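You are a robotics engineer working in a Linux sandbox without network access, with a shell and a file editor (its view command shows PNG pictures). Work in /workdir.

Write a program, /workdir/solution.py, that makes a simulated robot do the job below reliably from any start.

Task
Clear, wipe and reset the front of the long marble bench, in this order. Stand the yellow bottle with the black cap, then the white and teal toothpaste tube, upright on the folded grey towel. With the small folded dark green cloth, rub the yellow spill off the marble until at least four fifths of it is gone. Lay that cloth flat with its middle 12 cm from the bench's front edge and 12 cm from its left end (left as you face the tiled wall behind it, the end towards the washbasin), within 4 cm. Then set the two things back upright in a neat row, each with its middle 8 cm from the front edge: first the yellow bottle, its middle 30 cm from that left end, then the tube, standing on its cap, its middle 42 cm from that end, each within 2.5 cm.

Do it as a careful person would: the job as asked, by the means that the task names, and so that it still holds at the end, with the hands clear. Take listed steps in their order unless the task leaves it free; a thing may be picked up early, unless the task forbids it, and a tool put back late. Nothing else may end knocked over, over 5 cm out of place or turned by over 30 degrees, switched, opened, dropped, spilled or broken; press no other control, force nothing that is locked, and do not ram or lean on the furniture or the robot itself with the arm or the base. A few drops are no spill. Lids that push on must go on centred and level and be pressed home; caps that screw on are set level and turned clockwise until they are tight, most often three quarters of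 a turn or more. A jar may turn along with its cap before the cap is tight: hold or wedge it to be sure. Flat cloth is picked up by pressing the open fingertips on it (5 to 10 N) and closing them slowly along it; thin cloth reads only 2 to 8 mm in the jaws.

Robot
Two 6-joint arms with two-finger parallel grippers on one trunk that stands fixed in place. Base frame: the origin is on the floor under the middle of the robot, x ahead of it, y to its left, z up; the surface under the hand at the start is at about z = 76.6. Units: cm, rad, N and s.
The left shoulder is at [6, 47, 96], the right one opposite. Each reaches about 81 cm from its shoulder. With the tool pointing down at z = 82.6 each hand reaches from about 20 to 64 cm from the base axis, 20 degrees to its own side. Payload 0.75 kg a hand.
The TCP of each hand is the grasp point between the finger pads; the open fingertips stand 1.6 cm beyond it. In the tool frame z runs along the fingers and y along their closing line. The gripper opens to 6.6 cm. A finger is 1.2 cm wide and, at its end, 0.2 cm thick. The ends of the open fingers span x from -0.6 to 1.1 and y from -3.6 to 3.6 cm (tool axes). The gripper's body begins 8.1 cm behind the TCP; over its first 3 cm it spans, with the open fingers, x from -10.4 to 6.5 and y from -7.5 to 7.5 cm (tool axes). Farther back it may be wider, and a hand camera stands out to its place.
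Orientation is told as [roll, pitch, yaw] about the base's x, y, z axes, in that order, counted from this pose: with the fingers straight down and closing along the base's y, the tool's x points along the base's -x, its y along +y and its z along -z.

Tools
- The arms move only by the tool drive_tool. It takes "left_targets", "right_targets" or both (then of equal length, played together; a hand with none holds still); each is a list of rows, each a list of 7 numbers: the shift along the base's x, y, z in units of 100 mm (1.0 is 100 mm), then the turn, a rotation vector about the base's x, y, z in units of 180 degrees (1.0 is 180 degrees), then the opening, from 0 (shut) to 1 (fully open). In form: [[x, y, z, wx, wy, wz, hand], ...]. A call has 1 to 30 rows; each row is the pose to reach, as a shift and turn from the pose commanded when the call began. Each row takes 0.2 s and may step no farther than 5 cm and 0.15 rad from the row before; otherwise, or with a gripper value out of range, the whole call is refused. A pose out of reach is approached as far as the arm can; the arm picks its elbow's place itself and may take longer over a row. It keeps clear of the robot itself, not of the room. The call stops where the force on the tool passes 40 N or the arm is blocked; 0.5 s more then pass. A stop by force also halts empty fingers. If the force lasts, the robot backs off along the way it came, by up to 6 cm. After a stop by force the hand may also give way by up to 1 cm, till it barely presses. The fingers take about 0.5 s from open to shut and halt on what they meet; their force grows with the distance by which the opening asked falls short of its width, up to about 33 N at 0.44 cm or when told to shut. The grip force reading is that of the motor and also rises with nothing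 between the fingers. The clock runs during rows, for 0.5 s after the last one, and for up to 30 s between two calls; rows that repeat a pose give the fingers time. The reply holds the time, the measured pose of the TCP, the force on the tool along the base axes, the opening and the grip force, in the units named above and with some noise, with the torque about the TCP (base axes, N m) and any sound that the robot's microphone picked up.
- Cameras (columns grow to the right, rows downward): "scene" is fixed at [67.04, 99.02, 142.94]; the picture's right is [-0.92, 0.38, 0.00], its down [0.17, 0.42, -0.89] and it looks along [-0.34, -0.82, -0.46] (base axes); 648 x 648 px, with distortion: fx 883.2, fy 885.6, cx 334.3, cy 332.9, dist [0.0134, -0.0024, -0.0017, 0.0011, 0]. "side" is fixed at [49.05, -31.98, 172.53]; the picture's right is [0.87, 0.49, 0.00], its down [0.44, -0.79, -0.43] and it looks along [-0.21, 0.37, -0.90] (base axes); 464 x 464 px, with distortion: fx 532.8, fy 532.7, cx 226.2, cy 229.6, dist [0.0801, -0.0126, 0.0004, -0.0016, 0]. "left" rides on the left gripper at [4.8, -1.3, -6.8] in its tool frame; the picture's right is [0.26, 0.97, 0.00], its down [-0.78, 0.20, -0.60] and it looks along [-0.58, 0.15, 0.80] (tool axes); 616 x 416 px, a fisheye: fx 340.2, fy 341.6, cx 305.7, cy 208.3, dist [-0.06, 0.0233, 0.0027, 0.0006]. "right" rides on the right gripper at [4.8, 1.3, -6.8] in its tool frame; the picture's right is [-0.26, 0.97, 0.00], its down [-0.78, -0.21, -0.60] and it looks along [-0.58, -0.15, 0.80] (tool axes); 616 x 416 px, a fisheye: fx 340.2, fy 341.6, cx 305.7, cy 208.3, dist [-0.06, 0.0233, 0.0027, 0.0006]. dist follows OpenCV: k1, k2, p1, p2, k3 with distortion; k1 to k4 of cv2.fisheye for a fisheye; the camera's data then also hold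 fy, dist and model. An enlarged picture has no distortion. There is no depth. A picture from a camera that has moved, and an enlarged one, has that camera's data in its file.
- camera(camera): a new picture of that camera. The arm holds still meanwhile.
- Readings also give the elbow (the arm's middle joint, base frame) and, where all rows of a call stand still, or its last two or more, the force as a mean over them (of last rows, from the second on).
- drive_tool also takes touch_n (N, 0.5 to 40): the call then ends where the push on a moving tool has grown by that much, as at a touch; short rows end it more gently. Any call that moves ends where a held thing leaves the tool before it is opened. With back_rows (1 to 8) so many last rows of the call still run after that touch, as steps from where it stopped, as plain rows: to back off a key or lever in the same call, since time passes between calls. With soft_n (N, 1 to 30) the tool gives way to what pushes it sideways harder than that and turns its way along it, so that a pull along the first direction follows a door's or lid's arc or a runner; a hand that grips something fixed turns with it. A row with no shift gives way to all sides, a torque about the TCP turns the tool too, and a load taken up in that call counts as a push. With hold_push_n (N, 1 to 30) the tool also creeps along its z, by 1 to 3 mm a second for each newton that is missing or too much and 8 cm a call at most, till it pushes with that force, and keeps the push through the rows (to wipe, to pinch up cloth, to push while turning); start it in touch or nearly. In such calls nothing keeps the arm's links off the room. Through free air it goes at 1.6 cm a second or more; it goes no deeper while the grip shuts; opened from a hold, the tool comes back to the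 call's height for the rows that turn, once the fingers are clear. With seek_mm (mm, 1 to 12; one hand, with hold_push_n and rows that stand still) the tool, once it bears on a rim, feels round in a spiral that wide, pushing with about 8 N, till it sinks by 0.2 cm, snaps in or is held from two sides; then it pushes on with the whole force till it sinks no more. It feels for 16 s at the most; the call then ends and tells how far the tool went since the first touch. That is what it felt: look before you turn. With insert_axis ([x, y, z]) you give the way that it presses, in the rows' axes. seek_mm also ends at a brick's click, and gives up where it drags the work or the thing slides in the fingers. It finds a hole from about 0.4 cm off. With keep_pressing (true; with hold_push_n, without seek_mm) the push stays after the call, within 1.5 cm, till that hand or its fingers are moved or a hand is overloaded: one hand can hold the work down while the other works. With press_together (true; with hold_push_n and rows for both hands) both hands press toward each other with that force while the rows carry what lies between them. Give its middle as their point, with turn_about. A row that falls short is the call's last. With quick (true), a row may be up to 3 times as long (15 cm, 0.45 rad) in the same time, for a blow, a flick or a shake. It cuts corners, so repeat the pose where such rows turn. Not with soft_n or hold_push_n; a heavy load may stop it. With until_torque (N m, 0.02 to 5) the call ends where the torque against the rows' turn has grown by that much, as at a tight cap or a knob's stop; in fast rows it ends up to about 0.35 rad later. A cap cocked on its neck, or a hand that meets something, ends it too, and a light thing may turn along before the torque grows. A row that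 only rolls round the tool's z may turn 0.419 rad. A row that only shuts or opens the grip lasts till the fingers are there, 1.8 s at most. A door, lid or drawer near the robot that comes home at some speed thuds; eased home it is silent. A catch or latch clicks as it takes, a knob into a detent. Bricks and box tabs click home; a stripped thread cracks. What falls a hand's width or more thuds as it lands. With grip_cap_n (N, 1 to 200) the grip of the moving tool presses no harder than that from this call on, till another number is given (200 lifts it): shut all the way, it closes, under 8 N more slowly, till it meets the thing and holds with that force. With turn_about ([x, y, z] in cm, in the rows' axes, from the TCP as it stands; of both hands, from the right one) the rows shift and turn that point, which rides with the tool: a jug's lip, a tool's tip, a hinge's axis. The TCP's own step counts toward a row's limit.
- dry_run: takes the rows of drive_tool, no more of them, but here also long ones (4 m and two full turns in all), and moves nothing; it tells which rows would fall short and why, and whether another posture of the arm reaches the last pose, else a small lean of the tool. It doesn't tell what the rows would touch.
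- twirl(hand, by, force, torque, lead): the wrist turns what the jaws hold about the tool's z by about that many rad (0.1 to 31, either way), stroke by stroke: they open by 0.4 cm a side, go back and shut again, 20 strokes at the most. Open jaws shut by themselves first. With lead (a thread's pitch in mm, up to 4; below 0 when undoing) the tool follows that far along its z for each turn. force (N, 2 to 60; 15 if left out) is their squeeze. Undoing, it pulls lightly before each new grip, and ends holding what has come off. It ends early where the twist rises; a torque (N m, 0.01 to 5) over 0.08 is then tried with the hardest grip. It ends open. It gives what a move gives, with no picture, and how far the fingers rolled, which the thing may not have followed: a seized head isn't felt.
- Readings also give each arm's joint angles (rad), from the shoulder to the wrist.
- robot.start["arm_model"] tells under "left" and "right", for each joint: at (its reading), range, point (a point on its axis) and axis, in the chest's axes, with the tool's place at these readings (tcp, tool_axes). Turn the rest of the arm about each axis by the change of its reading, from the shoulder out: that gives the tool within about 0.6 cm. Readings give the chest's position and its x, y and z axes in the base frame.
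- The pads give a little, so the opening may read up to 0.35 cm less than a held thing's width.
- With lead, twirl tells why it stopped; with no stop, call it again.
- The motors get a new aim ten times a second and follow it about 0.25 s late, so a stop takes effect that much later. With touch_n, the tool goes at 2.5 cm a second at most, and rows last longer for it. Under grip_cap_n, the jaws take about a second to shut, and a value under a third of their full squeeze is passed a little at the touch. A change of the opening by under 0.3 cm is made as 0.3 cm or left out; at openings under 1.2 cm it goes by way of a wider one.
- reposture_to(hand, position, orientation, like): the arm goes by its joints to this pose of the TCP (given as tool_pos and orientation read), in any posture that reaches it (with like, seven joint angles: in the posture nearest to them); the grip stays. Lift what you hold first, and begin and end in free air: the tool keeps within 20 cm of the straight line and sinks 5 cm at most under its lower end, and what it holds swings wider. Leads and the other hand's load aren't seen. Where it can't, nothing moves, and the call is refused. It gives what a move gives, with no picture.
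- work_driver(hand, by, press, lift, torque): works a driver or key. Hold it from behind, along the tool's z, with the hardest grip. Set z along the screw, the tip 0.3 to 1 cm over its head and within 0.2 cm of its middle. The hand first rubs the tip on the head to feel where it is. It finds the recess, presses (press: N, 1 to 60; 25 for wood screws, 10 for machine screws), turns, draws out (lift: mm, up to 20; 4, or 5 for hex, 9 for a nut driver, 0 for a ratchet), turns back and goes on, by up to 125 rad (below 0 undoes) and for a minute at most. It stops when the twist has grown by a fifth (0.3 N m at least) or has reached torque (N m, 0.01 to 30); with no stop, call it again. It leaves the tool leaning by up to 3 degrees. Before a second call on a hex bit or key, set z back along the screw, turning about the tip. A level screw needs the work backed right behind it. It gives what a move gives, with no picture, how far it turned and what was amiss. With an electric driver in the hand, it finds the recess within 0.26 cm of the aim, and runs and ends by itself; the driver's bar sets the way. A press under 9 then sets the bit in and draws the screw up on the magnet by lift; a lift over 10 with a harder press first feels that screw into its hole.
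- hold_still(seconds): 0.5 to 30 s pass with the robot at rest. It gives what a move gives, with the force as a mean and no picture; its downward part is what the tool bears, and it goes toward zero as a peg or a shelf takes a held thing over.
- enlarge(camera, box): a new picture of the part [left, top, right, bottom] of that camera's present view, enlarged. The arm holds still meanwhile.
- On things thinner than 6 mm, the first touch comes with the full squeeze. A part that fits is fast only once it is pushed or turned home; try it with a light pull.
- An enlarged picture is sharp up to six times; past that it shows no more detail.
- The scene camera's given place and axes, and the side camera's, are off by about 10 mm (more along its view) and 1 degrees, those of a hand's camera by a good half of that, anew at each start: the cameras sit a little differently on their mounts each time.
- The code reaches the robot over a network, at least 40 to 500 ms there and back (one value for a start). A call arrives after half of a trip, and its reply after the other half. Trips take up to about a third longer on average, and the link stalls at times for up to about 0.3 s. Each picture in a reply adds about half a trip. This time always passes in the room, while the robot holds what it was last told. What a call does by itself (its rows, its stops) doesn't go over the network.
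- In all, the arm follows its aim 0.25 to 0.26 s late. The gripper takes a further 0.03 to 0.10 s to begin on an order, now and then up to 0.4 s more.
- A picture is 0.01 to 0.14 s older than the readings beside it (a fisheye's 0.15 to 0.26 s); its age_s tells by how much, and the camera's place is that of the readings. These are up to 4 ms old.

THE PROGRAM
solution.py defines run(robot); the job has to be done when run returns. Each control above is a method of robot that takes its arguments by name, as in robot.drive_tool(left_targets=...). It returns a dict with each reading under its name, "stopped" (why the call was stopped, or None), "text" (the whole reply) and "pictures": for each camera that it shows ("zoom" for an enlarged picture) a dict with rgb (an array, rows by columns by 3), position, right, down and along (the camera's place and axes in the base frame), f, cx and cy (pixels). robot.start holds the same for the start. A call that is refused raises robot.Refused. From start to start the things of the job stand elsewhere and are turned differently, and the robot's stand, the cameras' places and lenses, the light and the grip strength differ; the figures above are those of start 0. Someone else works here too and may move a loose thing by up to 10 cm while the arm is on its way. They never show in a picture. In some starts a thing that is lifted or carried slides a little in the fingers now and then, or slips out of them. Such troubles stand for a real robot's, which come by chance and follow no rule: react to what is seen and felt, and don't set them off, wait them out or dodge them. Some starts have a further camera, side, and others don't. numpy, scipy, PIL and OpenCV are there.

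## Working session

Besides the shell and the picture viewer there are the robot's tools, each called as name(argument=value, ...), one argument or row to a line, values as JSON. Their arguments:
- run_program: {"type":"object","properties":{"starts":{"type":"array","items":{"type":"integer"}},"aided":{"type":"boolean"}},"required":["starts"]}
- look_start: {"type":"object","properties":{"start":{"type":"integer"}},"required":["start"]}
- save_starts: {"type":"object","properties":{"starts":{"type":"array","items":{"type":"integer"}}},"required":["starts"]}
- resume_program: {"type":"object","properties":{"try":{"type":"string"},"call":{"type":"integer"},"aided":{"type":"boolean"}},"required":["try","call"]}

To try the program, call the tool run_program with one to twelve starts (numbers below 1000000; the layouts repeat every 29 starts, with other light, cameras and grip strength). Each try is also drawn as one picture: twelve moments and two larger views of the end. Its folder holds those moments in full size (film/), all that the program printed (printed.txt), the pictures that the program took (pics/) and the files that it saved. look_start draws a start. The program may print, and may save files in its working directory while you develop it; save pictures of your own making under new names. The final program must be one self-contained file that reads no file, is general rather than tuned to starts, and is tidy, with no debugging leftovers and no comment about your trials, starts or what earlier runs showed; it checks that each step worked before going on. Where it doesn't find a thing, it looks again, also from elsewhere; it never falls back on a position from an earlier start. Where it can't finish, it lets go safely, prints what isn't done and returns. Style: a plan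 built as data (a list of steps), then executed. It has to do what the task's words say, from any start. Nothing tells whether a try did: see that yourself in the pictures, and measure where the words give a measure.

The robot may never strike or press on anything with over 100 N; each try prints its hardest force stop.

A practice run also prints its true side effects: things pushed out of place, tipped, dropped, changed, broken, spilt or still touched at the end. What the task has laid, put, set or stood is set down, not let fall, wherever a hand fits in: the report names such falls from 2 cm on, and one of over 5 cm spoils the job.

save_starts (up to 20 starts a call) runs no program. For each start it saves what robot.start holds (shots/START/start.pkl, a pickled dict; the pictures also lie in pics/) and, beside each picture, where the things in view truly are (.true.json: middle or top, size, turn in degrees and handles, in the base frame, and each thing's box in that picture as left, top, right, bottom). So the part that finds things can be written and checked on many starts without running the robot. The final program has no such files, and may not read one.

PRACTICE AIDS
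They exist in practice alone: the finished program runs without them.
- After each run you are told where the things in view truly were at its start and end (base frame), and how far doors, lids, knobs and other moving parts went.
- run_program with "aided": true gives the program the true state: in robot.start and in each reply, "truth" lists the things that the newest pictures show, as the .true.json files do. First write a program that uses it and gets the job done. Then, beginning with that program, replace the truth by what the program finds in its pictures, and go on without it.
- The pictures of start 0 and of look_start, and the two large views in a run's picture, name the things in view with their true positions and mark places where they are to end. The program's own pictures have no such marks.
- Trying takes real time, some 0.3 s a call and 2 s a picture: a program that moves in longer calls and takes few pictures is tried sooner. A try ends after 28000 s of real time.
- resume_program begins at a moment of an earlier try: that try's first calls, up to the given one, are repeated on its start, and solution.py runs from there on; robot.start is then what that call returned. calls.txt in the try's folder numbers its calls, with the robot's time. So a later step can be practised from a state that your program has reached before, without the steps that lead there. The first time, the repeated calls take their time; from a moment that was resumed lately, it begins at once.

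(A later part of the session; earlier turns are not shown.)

View /workdir/dev/m.png

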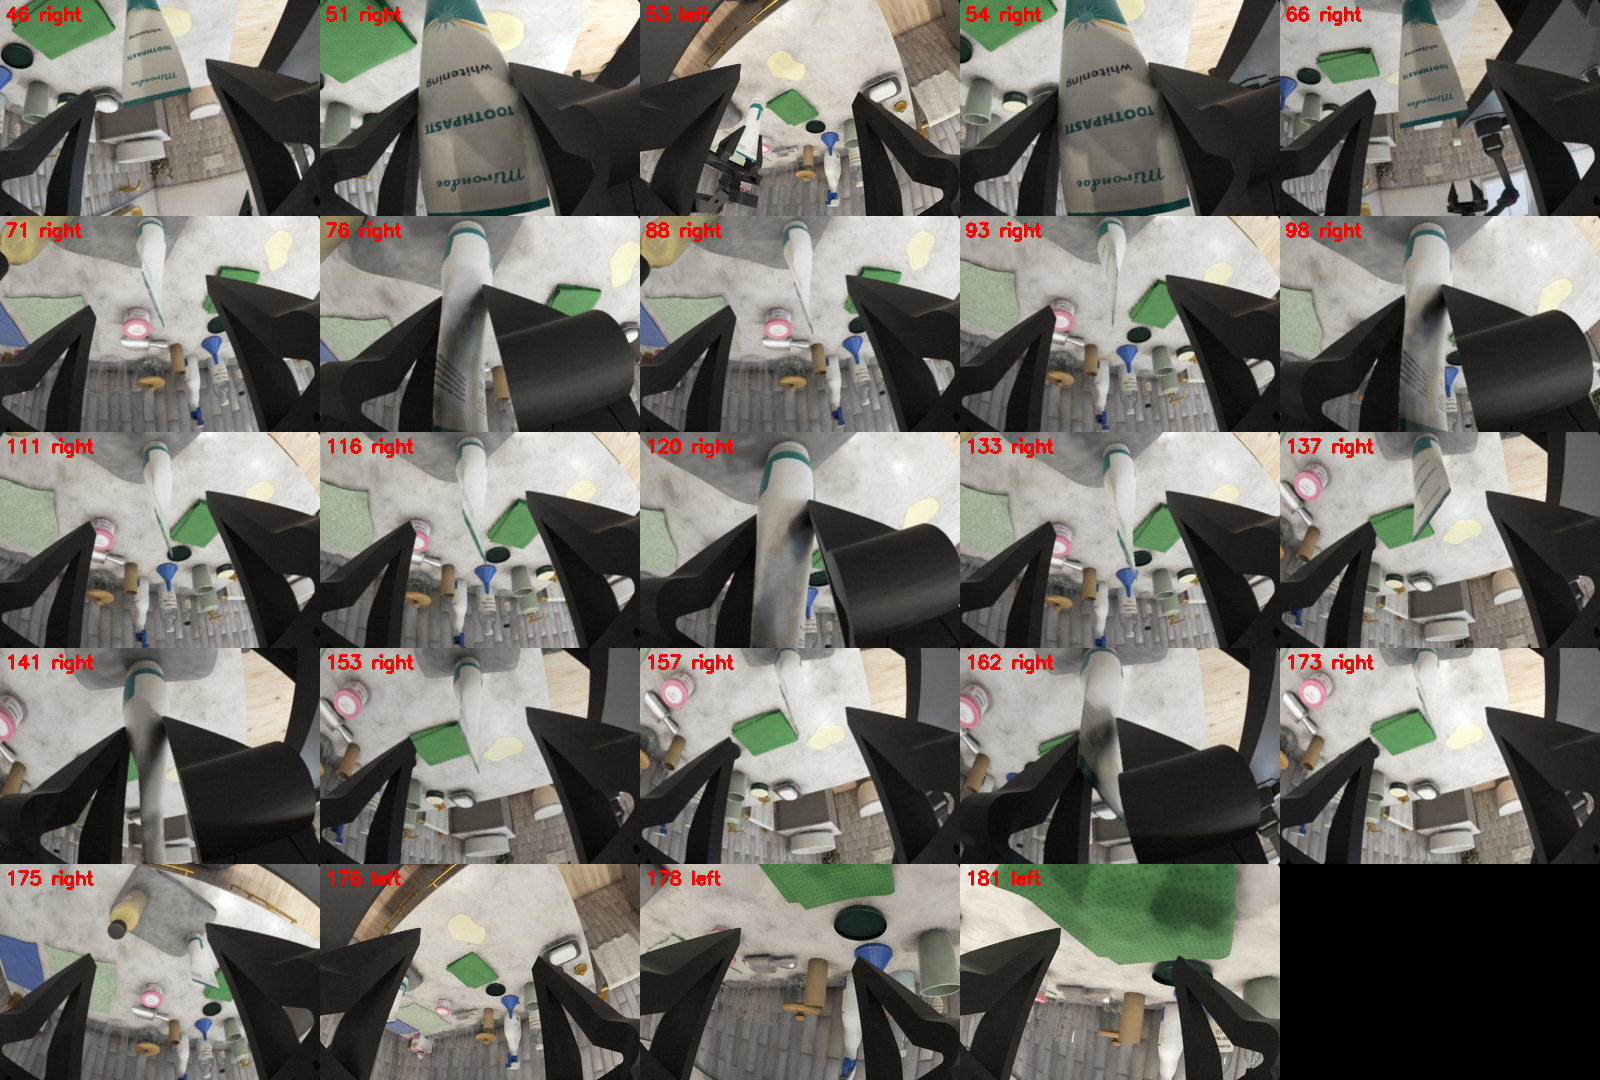

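```bash
cd /workdir && ls -la . src dev runs | head -80 && cat src/a_head.py
```

```text
.:
total 52
drwxr-xr-x  8 agent agent  4096 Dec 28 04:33 .
drwxr-xr-x 22 root  root   4096 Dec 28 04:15 ..
drwxr-xr-x  2 agent agent  4096 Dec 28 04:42 dev
drwxr-xr-x  2 agent agent  4096 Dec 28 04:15 pics
drwxr-xr-x 12 agent agent  4096 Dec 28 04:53 runs
drwxr-xr-x 42 agent agent  4096 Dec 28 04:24 shots
-rw-r--r--  1 agent agent 19805 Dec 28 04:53 solution.py
drwxr-xr-x  2 agent agent  4096 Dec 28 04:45 src
drwxr-xr-x  3 agent agent  4096 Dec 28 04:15 start0

dev:
total 13872
drwxr-xr-x 2 agent agent    4096 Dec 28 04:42 .
drwxr-xr-x 8 agent agent    4096 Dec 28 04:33 ..
-rw-r--r-- 1 agent agent    2850 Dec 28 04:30 ba.py
-rw-r--r-- 1 agent agent   12284 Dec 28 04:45 core_gen.py
-rw-r--r-- 1 agent agent     940 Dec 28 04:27 e1.py
-rw-r--r-- 1 agent agent    1314 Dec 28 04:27 exp_base.py
-rw-r--r-- 1 agent agent    2046 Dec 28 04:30 fit.py
-rw-r--r-- 1 agent agent    1526 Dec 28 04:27 kin.py
-rw-r--r-- 1 agent agent     685 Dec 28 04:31 lag.py
-rw-r--r-- 1 agent agent    1017 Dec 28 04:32 lag2.py
-rw-r--r-- 1 agent agent    3994 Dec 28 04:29 lib.py
-rw-r--r-- 1 agent agent 2707030 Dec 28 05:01 m.png
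-rw-r--r-- 1 agent agent 3146661 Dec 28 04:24 m1.png
-rw-r--r-- 1 agent agent 2883087 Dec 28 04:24 m2.png
-rw-r--r-- 1 agent agent 2661213 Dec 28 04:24 m3.png
-rw-r--r-- 1 agent agent 2679141 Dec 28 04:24 m4.png
-rw-r--r-- 1 agent agent     594 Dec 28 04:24 mont.py
-rw-r--r-- 1 agent agent    1150 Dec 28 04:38 o1.txt
-rw-r--r-- 1 agent agent    1150 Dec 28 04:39 o3.txt
-rw-r--r-- 1 agent agent    1150 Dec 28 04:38 o4.txt
-rw-r--r-- 1 agent agent    1150 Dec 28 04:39 o5.txt
-rw-r--r-- 1 agent agent    1989 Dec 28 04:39 off.py
-rw-r--r-- 1 agent agent     235 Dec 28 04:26 ov.py
-rw-r--r-- 1 agent agent    3263 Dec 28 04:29 reg.py
-rw-r--r-- 1 agent agent     981 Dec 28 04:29 showlog.py
-rw-r--r-- 1 agent agent     917 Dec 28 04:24 summ.py
-rw-r--r-- 1 agent agent     634 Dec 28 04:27 t1.py
-rw-r--r-- 1 agent agent     473 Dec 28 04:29 t2.py
-rw-r--r-- 1 agent agent      80 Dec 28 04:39 t3.py
-rw-r--r-- 1 agent agent     691 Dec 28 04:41 t4.py
-rw-r--r-- 1 agent agent     832 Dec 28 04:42 t5.py
-rw-r--r-- 1 agent agent    1079 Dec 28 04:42 t6.py

runs:
total 48
drwxr-xr-x 12 agent agent 4096 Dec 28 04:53 .
drwxr-xr-x  8 agent agent 4096 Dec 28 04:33 ..
drwxr-xr-x  4 agent agent 4096 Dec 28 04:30 003_start0
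drwxr-xr-x  4 agent agent 4096 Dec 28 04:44 004_start1
drwxr-xr-x  4 agent agent 4096 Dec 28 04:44 004_start2
drwxr-xr-x  4 agent agent 4096 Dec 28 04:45 004_start3
drwxr-xr-x  4 agent agent 4096 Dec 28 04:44 004_start4
drwxr-xr-x  4 agent agent 4096 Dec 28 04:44 004_start5
drwxr-xr-x  4 agent agent 4096 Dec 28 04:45 004_start7
drwxr-xr-x  4 agent agent 4096 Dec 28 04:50 005_start1
drwxr-xr-x  4 agent agent 4096 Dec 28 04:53 006_start1
drwxr-xr-x  4 agent agent 4096 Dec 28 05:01 007_start1

src:
total 40
drwxr-xr-x 2 agent agent  4096 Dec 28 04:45 .
drwxr-xr-x 8 agent agent  4096 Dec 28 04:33 ..
-rw-r--r-- 1 agent agent 12284 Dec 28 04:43 a_head.py
-rw-r--r-- 1 agent agent   537 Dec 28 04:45 dbg.py
-rw-r--r-- 1 agent agent   931 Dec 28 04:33 e2.py
-rw-r--r-- 1 agent agent  2112 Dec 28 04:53 e3.py
-rw-r--r-- 1 agent agent  1646 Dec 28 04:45 x_known.py
-rw-r--r-- 1 agent agent  3226 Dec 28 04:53 x_mover.py
"""Clear, wipe and reset the front of the marble bench.

Units are cm, rad and N, in the robot's base frame. The arms' readings are off by
several degrees, so both hand cameras first survey the bench, and the veins of the
marble give each arm's joint offsets. All poses below are true poses.
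"""
import cv2
import numpy as np
from scipy.optimize import least_squares, minimize
from scipy.spatial.transform import Rotation

TOP = 76.6                      # height of the marble
UP = np.array([0.0, 0.0, 1.0])
FINGERS_DOWN = np.diag([-1.0, 1.0, -1.0])
HANDS = ("left", "right")


# ---------------------------------------------------------------- geometry

def turn(vector):
    """Rotation matrix of a rotation vector."""
    return cv2.Rodrigues(np.asarray(vector, float))[0]


def turn_between(start, end):
    """Rotation vector, in base axes, that takes one orientation to another."""
    return Rotation.from_matrix(end @ start.T).as_rotvec()


def squared_up(axes):
    u, _, vt = np.linalg.svd(np.array(axes, float).T)
    return u @ vt


def tool_axes(heading, lean):
    """The fingers point down and lean towards the heading; they close level."""
    return turn(heading * UP) @ turn([0.0, -lean, 0.0]) @ FINGERS_DOWN


def at_height(xy, z):
    xy = np.asarray(xy, float)[..., :2]
    return np.concatenate([xy, np.full(xy.shape[:-1] + (1,), z)], -1)


def along(heading):
    return np.array([np.cos(heading), np.sin(heading), 0.0])


def wrap(angle, period=2 * np.pi):
    return (angle + period / 2) % period - period / 2


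def blur(image, sigma):
    return cv2.GaussianBlur(image, (0, 0), sigma)


class Arm:
    """Kinematics of one arm, with the offsets of its joints and of its camera."""

    JOINTS = [0, 1, 3, 4, 5, 6]

    def __init__(self, start, hand):
        model, chest = start["arm_model"][hand], np.array(start["chest position"])
        self.hand = hand
        self.home = np.array(model["at"])[self.JOINTS]
        self.limits = np.array(model["range"])[self.JOINTS]
        self.points = np.array(model["point"])[self.JOINTS] + chest
        self.axes = np.array(model["axis"])[self.JOINTS]
        self.axes /= np.linalg.norm(self.axes, axis=1, keepdims=True)
        self.tcp, self.tool = np.array(model["tcp"]) + chest, squared_up(model["tool_axes"])
        self.shoulder = self.points[1]
        picture = start["pictures"][hand]
        place, axes = self.read_pose(start)
        self.mount = ((picture["position"] - place) @ axes,
                      axes.T @ squared_up([picture[k] for k in ("right", "down", "along")]))
        self.errors = np.zeros(12)      # six joints, the camera's shift, the camera's turn

    def read_pose(self, reading):
        turned = Rotation.from_euler("xyz", reading[self.hand + "_orientation"]).as_matrix()
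        return np.array(reading[self.hand + "_tool_pos"]), turned @ FINGERS_DOWN

    def read_joints(self, reading):
        return np.array(reading[self.hand + "_joint angles"])[self.JOINTS]

    def chain(self, joints):
        """TCP, tool axes, and a point and the axis of each joint."""
        rotation, shift, points, axes = np.eye(3), np.zeros(3), [], []
        for point, axis, angle in zip(self.points, self.axes, joints - self.home):
            points.append(rotation @ point + shift)
            axes.append(rotation @ axis)
            rotation = rotation @ turn(axis * angle)
            shift = points[-1] - rotation @ point
        return rotation @ self.tcp + shift, rotation @ self.tool, np.array(points), np.array(axes)

    def true_pose(self, joints):
        return self.chain(joints + self.errors[:6])[:2]

    def camera_pose(self, joints, errors=None):
        errors = self.errors if errors is None else errors
        place, axes = self.chain(joints + errors[:6])[:2]
        return place + axes @ (self.mount[0] + errors[6:9]), axes @ turn(errors[9:]) @ self.mount[1]

    def solve(self, place, axes, seed):
        """Joint readings at which the tool truly has this pose; None if out of reach."""
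        joints = np.array(seed, float)
        for _ in range(50):
            now, now_axes, points, joint_axes = self.chain(joints + self.errors[:6])
            miss = np.r_[place - now, 20 * cv2.Rodrigues(axes @ now_axes.T)[0].ravel()]
            if np.linalg.norm(miss) < 0.02:
                return joints
            jacobian = np.vstack([np.cross(joint_axes, now - points).T, 20 * joint_axes.T])
            step = jacobian.T @ np.linalg.solve(jacobian @ jacobian.T + 0.5 * np.eye(6), miss)
            joints = np.clip(joints + step * min(1.0, 0.4 / np.abs(step).max()), *self.limits.T)
        return None

    def heading_to(self, place):
        return np.arctan2(place[1] - self.shoulder[1], place[0] - self.shoulder[0])


class View:
    """A picture and the camera that took it."""

    def __init__(self, picture, arm=None, joints=None):
        self.rgb, self.arm, self.joints = picture["rgb"], arm, joints
        self.focal = np.array([picture["f"], picture.get("fy", picture["f"])])
        self.centre = np.array([picture["cx"], picture["cy"]])
        self.dist = np.asarray(picture.get("dist", np.zeros(4)), float)
        self.update_pose()
        self._measure_colours()

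    def update_pose(self):
        self.place, self.axes = self.arm.camera_pose(self.joints)

    def _bend(self, angle):
        k, square = self.dist, angle * angle
        return 1 + square * (k[0] + square * (k[1] + square * (k[2] + square * k[3])))

    def project(self, points):
        local = (np.asarray(points, float) - self.place) @ self.axes
        radius = np.hypot(local[..., 0], local[..., 1]) + 1e-9
        angle = np.arctan2(radius, local[..., 2])
        return local[..., :2] * (angle * self._bend(angle) / radius)[..., None] * self.focal + self.centre

    def local_rays(self, pixels):
        flat = (np.asarray(pixels, float) - self.centre) / self.focal
        bent = np.linalg.norm(flat, axis=-1) + 1e-9
        angle = bent
        for _ in range(5):
            angle = bent / self._bend(angle)
        return np.concatenate([flat * (np.sin(angle) / bent)[..., None], np.cos(angle)[..., None]], -1)

    def on_level(self, pixels, z):
        rays = self.local_rays(pixels) @ self.axes.T
        return self.place + rays * ((z - self.place[2]) / np.minimum(rays[..., 2], -1e-3))[..., None]

    def sample(self, image, points, outside=0.0):
        """Values of an image of this view's size where these points are seen."""
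        pixels = self.project(points).astype(np.float32)
        grid = pixels.reshape(-1, pixels.shape[-2], 2) if pixels.ndim > 2 else pixels[None]
        values = cv2.remap(image, grid[..., 0], grid[..., 1], cv2.INTER_LINEAR, borderValue=outside)
        return values.reshape(pixels.shape[:-1])

    def _measure_colours(self):
        """Logarithmic brightness, redness and yellowness, all counted from the marble's."""
        height, width = self.rgb.shape[:2]
        pixels = np.stack(np.meshgrid(np.arange(width), np.arange(height)), -1)
        ground = self.on_level(pixels, TOP)
        logs = np.log(blur(self.rgb.astype(np.float32), 0.7) + 4)
        light = logs.mean(2)
        red, yellow = logs[..., 0] - logs[..., 1], logs[..., :2].mean(2) - logs[..., 2]
        bench = (np.abs(ground[..., 0] - 46) < 17) & (np.abs(ground[..., 1] + 20) < 50)
        if bench.sum() < 2000:
            bench = np.ones_like(bench)
        level = np.percentile(light[bench], 80)
        bright = bench & (light > level - 0.2)
        self.light = light - level
        self.red, self.yellow = red - np.median(red[bright]), yellow - np.median(yellow[bright])
        self.steep = np.linalg.norm(ground - self.place, axis=-1) < 3.3 * (self.place[2] - TOP)


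# ------------------------------------------------------------- calibration

CELL = 0.2
CORNER = np.array([14.0, -70.0])
GRID = at_height(CORNER + CELL * np.stack(np.mgrid[:320, :610], -1), TOP)
ERROR_SPREAD = np.array([0.02, 0.012, 0.012, 0.06, 0.04, 0.06] + [0.6] * 3 + [0.008] * 3)


def veins(view):
    """The bare marble's pattern as seen from straight above, and where it is seen."""
    slope = np.hypot(cv2.Sobel(view.light, cv2.CV_32F, 1, 0), cv2.Sobel(view.light, cv2.CV_32F, 0, 1)) / 8
    other = ((np.hypot(blur(view.red, 1.2), blur(view.yellow, 1.2)) > 0.05) | (view.light < -0.45)
             | (slope > 0.045) | ~view.steep | (view.rgb.min(2) > 252))
    bare = 1 - cv2.dilate(other.astype(np.float32), np.ones((5, 5), np.uint8))
    seen = (view.sample(bare, GRID) > 0.99).astype(np.float32)
    light = view.sample(view.light, GRID) * seen

    def mean(image, sigma):
        return blur(image, sigma) / (blur(seen, sigma) + 1e-6)

    pattern = (mean(light, 1) - mean(light, 4)) * seen
    return np.clip(pattern / np.sqrt(mean(pattern ** 2, 10) + 1e-5), -2.5, 2.5), seen


def match_veins(first, second, half, search):
    """Places on the marble where patches of one pattern lie, and where the other has them."""
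    size, reach = 2 * half + 1, half + search
    shared = (cv2.blur(first[1], (size, size)) > 0.6) & (cv2.blur(second[1], (size, size)) > 0.4)
    padded, found = np.pad(second[0], reach), []
    for i, j in half + 12 * np.argwhere(shared[half:-half:12, half:-half:12]):
        patch, mask = (image[i - half:i + half + 1, j - half:j + half + 1] for image in first)
        window = padded[i:i + 2 * reach + 1, j:j + 2 * reach + 1]
        energy = cv2.matchTemplate(window ** 2, mask, cv2.TM_CCORR).clip(0) + 40
        score = cv2.matchTemplate(window, patch, cv2.TM_CCORR) / np.sqrt(energy * (patch ** 2).sum() + 1e-6)
        u, v = np.unravel_index(score.argmax(), score.shape)
        if score[u, v] > 0.4 and min(u, v) > 0 and max(u, v) < 2 * search:
            du, dv = ((a - c) / (2 * (a - 2 * b + c) - 1e-9)
                      for a, b, c in (score[u - 1:u + 2, v], score[u, v - 1:v + 2]))
            found.append((i, j, i + u + du - search, j + v + dv - search))
    found = np.reshape(found, (-1, 2, 2)) * CELL + CORNER
    if len(found) < 10:
        return found[:0]
    fit, agree = cv2.estimateAffine2D(found[:, 0].copy(), found[:, 1].copy(), ransacReprojThreshold=0.5)
    if fit is None or agree.sum() < max(10, 0.55 * len(found)):
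        return found[:0]
    return found[agree.ravel() > 0]


def calibrate(arms, views):
    """Fit the arms' errors so that all views agree on the marble.

    Returns the remaining disagreement in rad and the count of matches across the two hands.
    """
    def misses(errors):
        errors = dict(zip(HANDS, errors.reshape(2, -1) * ERROR_SPREAD))
        places, axes = map(np.array, zip(*(v.arm.camera_pose(v.joints, errors[v.arm.hand]) for v in views)))
        directions = np.einsum("npij,npj->npi", axes[owners], rays)
        origins = places[owners]
        ranges = (TOP - origins[..., 2]) / directions[..., 2]
        hits = origins[..., :2] + directions[..., :2] * ranges[..., None]
        return (hits[:, 0] - hits[:, 1]) / ranges.mean(1, keepdims=True)

    def residuals(errors):
        scaled = misses(errors) / 0.003
        return np.r_[0.4 * (scaled / (1 + (scaled ** 2).sum(1, keepdims=True)) ** 0.3).ravel(), errors]

    errors = np.concatenate([arms[hand].errors / ERROR_SPREAD for hand in HANDS])
    for half, search in ((16, 45), (16, 30), (12, 6)):
        patterns = [veins(view) for view in views]
        owners, rays = [], []
        for a, b in zip(*np.triu_indices(len(views), 1)):
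            found = at_height(match_veins(patterns[a], patterns[b], half, search), TOP)
            found = found[::1 + len(found) // 40]
            owners += [(a, b)] * len(found)
            rays.append(np.stack([views[k].local_rays(views[k].project(found[:, n]))
                                  for n, k in enumerate((a, b))], 1))
        if len(owners) < 50:
            return np.inf, 0
        owners, rays = np.array(owners), np.concatenate(rays)
        errors = least_squares(residuals, errors, max_nfev=25).x
        for hand, fitted in zip(HANDS, errors.reshape(2, -1)):
            arms[hand].errors = fitted * ERROR_SPREAD
        for view in views:
            view.update_pose()
    across = sum(views[a].arm is not views[b].arm for a, b in owners)
    return np.median(np.linalg.norm(misses(errors), axis=1)), across
```

```bash
cd /workdir && cat src/dbg.py src/x_mover.py src/e3.py && cut -c1-300 src/x_known.py && cat dev/off.py dev/showlog.py
```

```text
import pickle
class Log:
    def __init__(s,robot):
        s._r=robot; s.log=[('start',{},robot.start)]; s.start=robot.start; s.Refused=robot.Refused; s.notes=[]
    def __getattr__(s,name):
        f=getattr(s._r,name)
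        def g(**k):
            out=f(**k); s.log.append((name,k,out)); return out
        return g
    def save(s,**extra): pickle.dump(s.log,open('log.pkl','wb')); pickle.dump(extra,open('extra.pkl','wb'))
import builtins
_out=open('out.txt','w')
def print(*a,**k): builtins.print(*a,**k,file=_out); _out.flush()
np.set_printoptions(precision=2,suppress=True,linewidth=190)
class Mover:
    def __init__(s,robot):
        s.robot=robot; s.reading=robot.start; s.arms={h:Arm(robot.start,h) for h in HANDS}; s.opening={h:1.0 for h in HANDS}
    def joints(s,h): return s.arms[h].read_joints(s.reading)
    def pose(s,h): return s.arms[h].true_pose(s.joints(h))
    def drive(s,h,rows,**k):
        s.reading=s.robot.drive_tool(**{h+'_targets':rows},**k); return s.reading['stopped']
    def step(s,h,p,R,speed=3.0,rest=1,**k):
        a=s.arms[h]; q=a.solve(np.array(p,float),R,s.joints(h))
        if q is None: raise RuntimeError(f'unreachable {p}')
        p1,R1=a.chain(q)[:2]; p0,R0=a.chain(s.joints(h))[:2]
        d=p1-p0; w=turn_between(R0,R1)
        n=int(min(29,max(1,np.ceil(np.linalg.norm(d)/speed),np.ceil(np.linalg.norm(w)/0.12))))
        rows=[[*(d*k/n/10),*(w*k/n/np.pi),s.opening[h]] for k in range(1,n+1)]
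        return s.drive(h,rows+rows[-1:]*rest,**k)
    def err(s,h,p,R):
        p1,R1=s.pose(h); return p1-p,np.degrees(turn_between(R,R1))
    def go(s,h,p,R,speed=3.0,tries=0,say=True):
        for i in range(tries+1):
            st=s.step(h,p,R,speed); e,w=s.err(h,p,R)
            if say: print(h[0],i,s.reading['t'],np.array(p),'err',e,w,'F',s.reading[h+'_wrist_force'],st or '')
            if np.linalg.norm(e)<0.15 and np.linalg.norm(w)<0.7: break
    def look(s,h):
        o=s.robot.camera(camera=h); s.out=o
        return View(o['pictures'][h],s.arms[h],s.joints(h))
    def grip(s,h,g,n=1,**k):
        s.opening[h]=g; st=s.drive(h,[[0]*6+[g]]*n,**k); print('grip',h,g,s.reading[h+'_width'],s.reading[h+'_grasp_force'],st,s.reading['t'])
    def first(s): return [View(s.robot.start['pictures'][h],s.arms[h],s.joints(h)) for h in HANDS]
    def known(s):
        e=KNOWN[tuple(s.robot.start['left_tool_pos'])]
        for h in HANDS: s.arms[h].errors=np.array(e[h])
        s.T={}
        s.upd(s.robot.start)
    def upd(s,o):
        for t in o.get('truth',[]): s.T[t['name']]=t
    def say(s,*names,cam=None):
        o=s.robot.camera(camera=cam) if cam else s.reading
        s.upd(o); seen={t['name']:t for t in o.get('truth',[])}
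        for n in names:
            t=seen.get(n); print('   TRUE',n[-6:],t and [t.get(k) for k in('centre','yaw','tilt','foot_top_z')])
BOT,TUB,TOW,CLO='hand wash bottle','toothpaste tube','folded hand towel','folded cleaning cloth'

def pick(M,h,c,z,az,lean,cap):
    R=tool_axes(az,np.radians(lean)); g=np.array([c[0],c[1],z]); pre=g-9*R[:,2]
    M.go(h,at_height(pre,max(pre[2],100)),R,say=False); M.go(h,pre,R,tries=1,say=False); M.look(h); M.go(h,g,R,speed=1.5,tries=2,say=False)
    M.grip(h,0.0,n=3,grip_cap_n=cap); M.look(h); return g,R
def put(M,h,p,R,name):
    M.go(h,np.array(p)+[0,0,1.2],R,speed=2,tries=2,say=False); M.say(name)
    for i in range(6):
        z0=M.pose(h)[0][2]; M.drive(h,[[0,0,-0.025*k,0,0,0,0] for k in (1,2,2)]); z1=M.pose(h)[0][2]
        if 0: print('  down',round(z1-p[2],2),round(z1-z0,2),M.reading[h+'_wrist_force'])
        if z1<p[2]+0.3 and z0-z1<0.12: break
    M.say(name); M.grip(h,1.0,n=1); print('   at',M.pose(h)[0]); M.say(name)
    p1,R1=M.pose(h); M.go(h,p1-10*R1[:,2],R1,speed=1.5,say=False); M.say(name,cam=h)
def run(robot):
    robot=Log(robot); M=Mover(robot); M.known()
    try:
        L,Rt=M.arms['left'],M.arms['right']
        M.go('right',(28,-30,110),tool_axes(0.5,0),say=False)
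        b=M.T[BOT]['centre']; g,R=pick(M,'left',b,87.5,L.heading_to(b),30,15); M.say(BOT)
        M.go('left',g+[0,0,3.5],R,speed=1); M.say(BOT)
        rel=np.array([33.5,-3,87.5]); M.go('left',(33,16,89.5),tool_axes(L.heading_to((33,16)),np.radians(30)),speed=2,say=False)
        put(M,'left',rel,tool_axes(L.heading_to(rel),np.radians(30)),BOT)
        M.go('left',(28,30,108),tool_axes(-0.9,0.2),say=False)
        b=M.T[BOT]['centre']; g,R=pick(M,'right',b,87.5,Rt.heading_to(b),20,15); M.say(BOT)
        w=M.T[TOW]; c=np.array(w['centre']); u=along(np.radians(w['yaw'])); v=np.cross(UP,u)
        M.go('right',g+[0,0,10],R,speed=1.5); M.say(BOT)
        p=at_height(c+7*u,87.5+5.5); R=tool_axes(Rt.heading_to(p),np.radians(20)); put(M,'right',p,R,BOT)
        M.go('right',(30,-15,108),tool_axes(0.5,0.3),say=False)
        t=M.T[TUB]['centre']; g,R=pick(M,'right',t,88.0,np.pi/2,35,12); M.say(TUB)
        M.go('right',g+[0,0,10],R,speed=1.5); M.say(TUB); M.look('left'); M.look('right')
        p=at_height(c-6*u,88+5.5); R=tool_axes(1.9,np.radians(35)); put(M,'right',p,R,TUB)
        for mis,dz in [(0,3.2),(20,3.2),(0,1.0),(45,3.2),(0,5.5)]:
            t=M.T[TUB]; print('=== mis',mis,dz)
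            if t['tilt']>20: break
            az=wrap(np.radians(t['yaw']+mis)-0.3,np.pi)+0.3
            M.go('right',at_height(t['centre'],108),M.pose('right')[1],say=False)
            g,R=pick(M,'right',t['centre'],t['centre'][2]+dz,az,15,12); M.say(TUB)
            M.go('right',g+[0,0,4],R,speed=1.5); M.say(TUB); put(M,'right',g,R,TUB)
        M.go('right',(30,-25,112),tool_axes(0.5,0),say=False); M.look('right'); M.look('left')
        c=np.array(M.T[CLO]['centre']); h='left'; R=tool_axes(L.heading_to(c),np.radians(35))
        M.go(h,at_height(c,90),R); M.look(h); M.go(h,at_height(c,82),R,tries=1); M.look(h)
        print('calls',len(robot.log))
    finally: robot.save(errors={h:M.arms[h].errors for h in HANDS})
KNOWN={(34.01, 24.38, 103.57): {'left': [-0.0057, -0.00146, -0.00112, 0.01247, -0.00951, 0.03616, 0.03382, 0.03536, 0.12166, -0.01265, -0.00321, -0.00067], 'right': [0.00885, -0.00798, 0.01237, -0.01639, -0.04338, 0.03473, -0.41469, 0.7949, 0.01051, 0.00719, -0.00073, -0.00015]}, (31.35, 16.54, 108.
import sys,os,pickle,time,json,glob
sys.path.insert(0,'/workdir/dev')
import numpy as np
np.set_printoptions(precision=2,suppress=True,linewidth=190)
_src=''.join(open(f).read() for f in sorted(glob.glob('/workdir/src/[a-m]_*.py')))
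open('/workdir/dev/core_gen.py','w').write(_src)
from core_gen import *
import lib
def loadrun(run,cal=True,ncal=None):
    log=pickle.load(open(run+'/log.pkl','rb')); st=log[0][2]
    arms={h:Arm(st,h) for h in HANDS}; views=[]
    if os.path.exists(run+'/err.pkl'):
        for h,e in pickle.load(open(run+'/err.pkl','rb')).items(): arms[h].errors=e
        cal=False
    elif os.path.exists(run+'/extra.pkl') and 'errors' in pickle.load(open(run+'/extra.pkl','rb')):
        for h,e in pickle.load(open(run+'/extra.pkl','rb'))['errors'].items(): arms[h].errors=e
        cal=False
    for i,(n,k,o) in enumerate(log):
        if 'left_tool_pos' in o: last=o
        for h,p in o.get('pictures',{}).items():
            if h in HANDS:
                v=View(p,arms[h],arms[h].read_joints(last)); v.i=i; v.width=last[h+'_width']; v.truth={t['name']:t for t in o.get('truth',[])}; views.append(v)
    if cal:
        print(calibrate(arms,views[:ncal])); pickle.dump({h:arms[h].errors for h in HANDS},open(run+'/err.pkl','wb'))
        for v in views: v.update_pose()
    return log,arms,views
def truth(run): return lib.load(int(run.split('start')[-1].strip('/'))%29)[1]
def crop(v,P,half,out=300,draws=()):
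    c=v.project(np.array(P,float)); s=out/(2*half)
    M=np.array([[s,0,out/2-s*c[0]],[0,s,out/2-s*c[1]]])
    im=cv2.warpAffine(v.rgb[:,:,::-1].copy(),M,(out,out),flags=cv2.INTER_CUBIC)
    for Q,col in draws:
        uv=v.project(Q)@M[:,:2].T+M[:,2]; cv2.polylines(im,[np.round(uv*16).astype(np.int32)],False,col,1,cv2.LINE_AA,4)
    return im
def mont(ims,cols,name='/workdir/dev/m.png'):
    ims=list(ims)
    while len(ims)%cols: ims.append(ims[0]*0)
    cv2.imwrite(name,np.vstack([np.hstack(ims[i:i+cols]) for i in range(0,len(ims),cols)]))
import sys; sys.path.insert(0,'/workdir/dev')
from lib import *
log=pickle.load(open(sys.argv[1]+'/log.pkl','rb'))
idx=[int(x) for x in sys.argv[2].split(',')] if len(sys.argv)>2 and sys.argv[2]!='all' else None
cols=int(sys.argv[3]) if len(sys.argv)>3 else 4; W=int(sys.argv[4]) if len(sys.argv)>4 else 400
ims=[]
for i,(n,k,o) in enumerate(log):
    if i==0 or (idx and i not in idx): continue
    for c,p in o.get('pictures',{}).items():
        im=p['rgb'][:,:,::-1]; s=min(W/im.shape[1],W*0.676/im.shape[0]) if c in('left','right') or len(sys.argv)<6 else W/im.shape[1]
        im=cv2.resize(im,None,fx=s,fy=s,interpolation=cv2.INTER_AREA)
        cv2.putText(im,f'{i} {c}',(5,20),0,0.6,(0,0,255),2); ims.append(im)
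H=max(i.shape[0] for i in ims)
ims=[np.pad(i[:,:W],((0,H-i.shape[0]),(0,W-i[:,:W].shape[1]),(0,0))) for i in ims]
while len(ims)%cols: ims.append(ims[0]*0)
cv2.imwrite('/workdir/dev/m.png',np.vstack([np.hstack(ims[i:i+cols]) for i in range(0,len(ims),cols)]))
```

```bash
cd /workdir && python dev/showlog.py runs/007_start1 all 5 380 && tail -20 runs/007_start1/out.txt && tail -8 runs/007_start1/calls.txt && cat runs/007_start1/printed.txt | head -40; ls runs/007_start1 runs/007_start1/film
```

```text
   TRUE e tube [[40.8, -14.0, 90.5], 82.0, 3, [82.1, 98.8]]
grip right 1.0 6.58 0.0 None 222.5
   at [ 40.85 -15.1   93.26]
   TRUE e tube [[41.3, -13.9, 90.4], 82.0, 0, [82.1, 98.6]]
   TRUE e tube [[41.3, -13.9, 90.4], 82.0, 0, [82.1, 98.6]]
=== mis 0 5.5
grip right 0.0 1.38 10.3 None 238.9
   TRUE e tube [[41.0, -13.9, 90.4], 82.0, 2, [82.1, 98.7]]
r 0 240.8 [ 41.3 -13.9  99.9] err [-0.11  0.09 -1.68] [-1.25  1.54  0.04] F [-2.3, -0.3, -9.3] 
   TRUE e tube [[40.8, -14.0, 92.8], 82.0, 1, [84.5, 101.2]]
   TRUE e tube [[41.0, -14.1, 91.6], 82.0, 2, [83.2, 99.9]]
   TRUE e tube [[41.0, -13.9, 90.5], 82.0, 3, [82.1, 98.9]]
grip right 1.0 6.58 0.0 None 250.2
   at [ 41.19 -13.9   95.92]
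   TRUE e tube [[41.4, -13.8, 90.4], 82.0, 0, [82.1, 98.6]]
   TRUE e tube [[41.4, -13.8, 90.4], 82.0, 0, [82.1, 98.6]]
l 0 260.0 [56.  4. 90.] err [-0.09  0.18 -0.78] [ 0.65  0.16 -0.14] F [-17.0, 16.3, 0.0] 
l 0 261.8 [56.  4. 82.] err [ 0.19 -0.13  0.74] [-0.39 -0.53  0.1 ] F [3.8, -2.7, 5.6] 
l 1 262.9 [56.  4. 82.] err [-0.01  0.04 -0.18] [-0.03 -0.01  0.19] F [-5.3, 5.0, 2.2] 
calls 182
174 255.4 s drive_tool
175 255.6 s camera
176 256.0 s camera
177 260.0 s drive_tool
178 260.2 s camera
179 261.8 s drive_tool
180 262.9 s drive_tool
181 263.1 s camera
runs/007_start1:
calls.txt
extra.pkl
film
film.png
log.pkl
out.txt
pics
printed.txt
solution.py

runs/007_start1/film:
00_0s.png
01_21s.png
02_40s.png
03_59s.png
04_78s.png
05_97s.png
06_111s.png
07_132s.png
08_157s.png
09_188s.png
10_223s.png
11_263s.png
```

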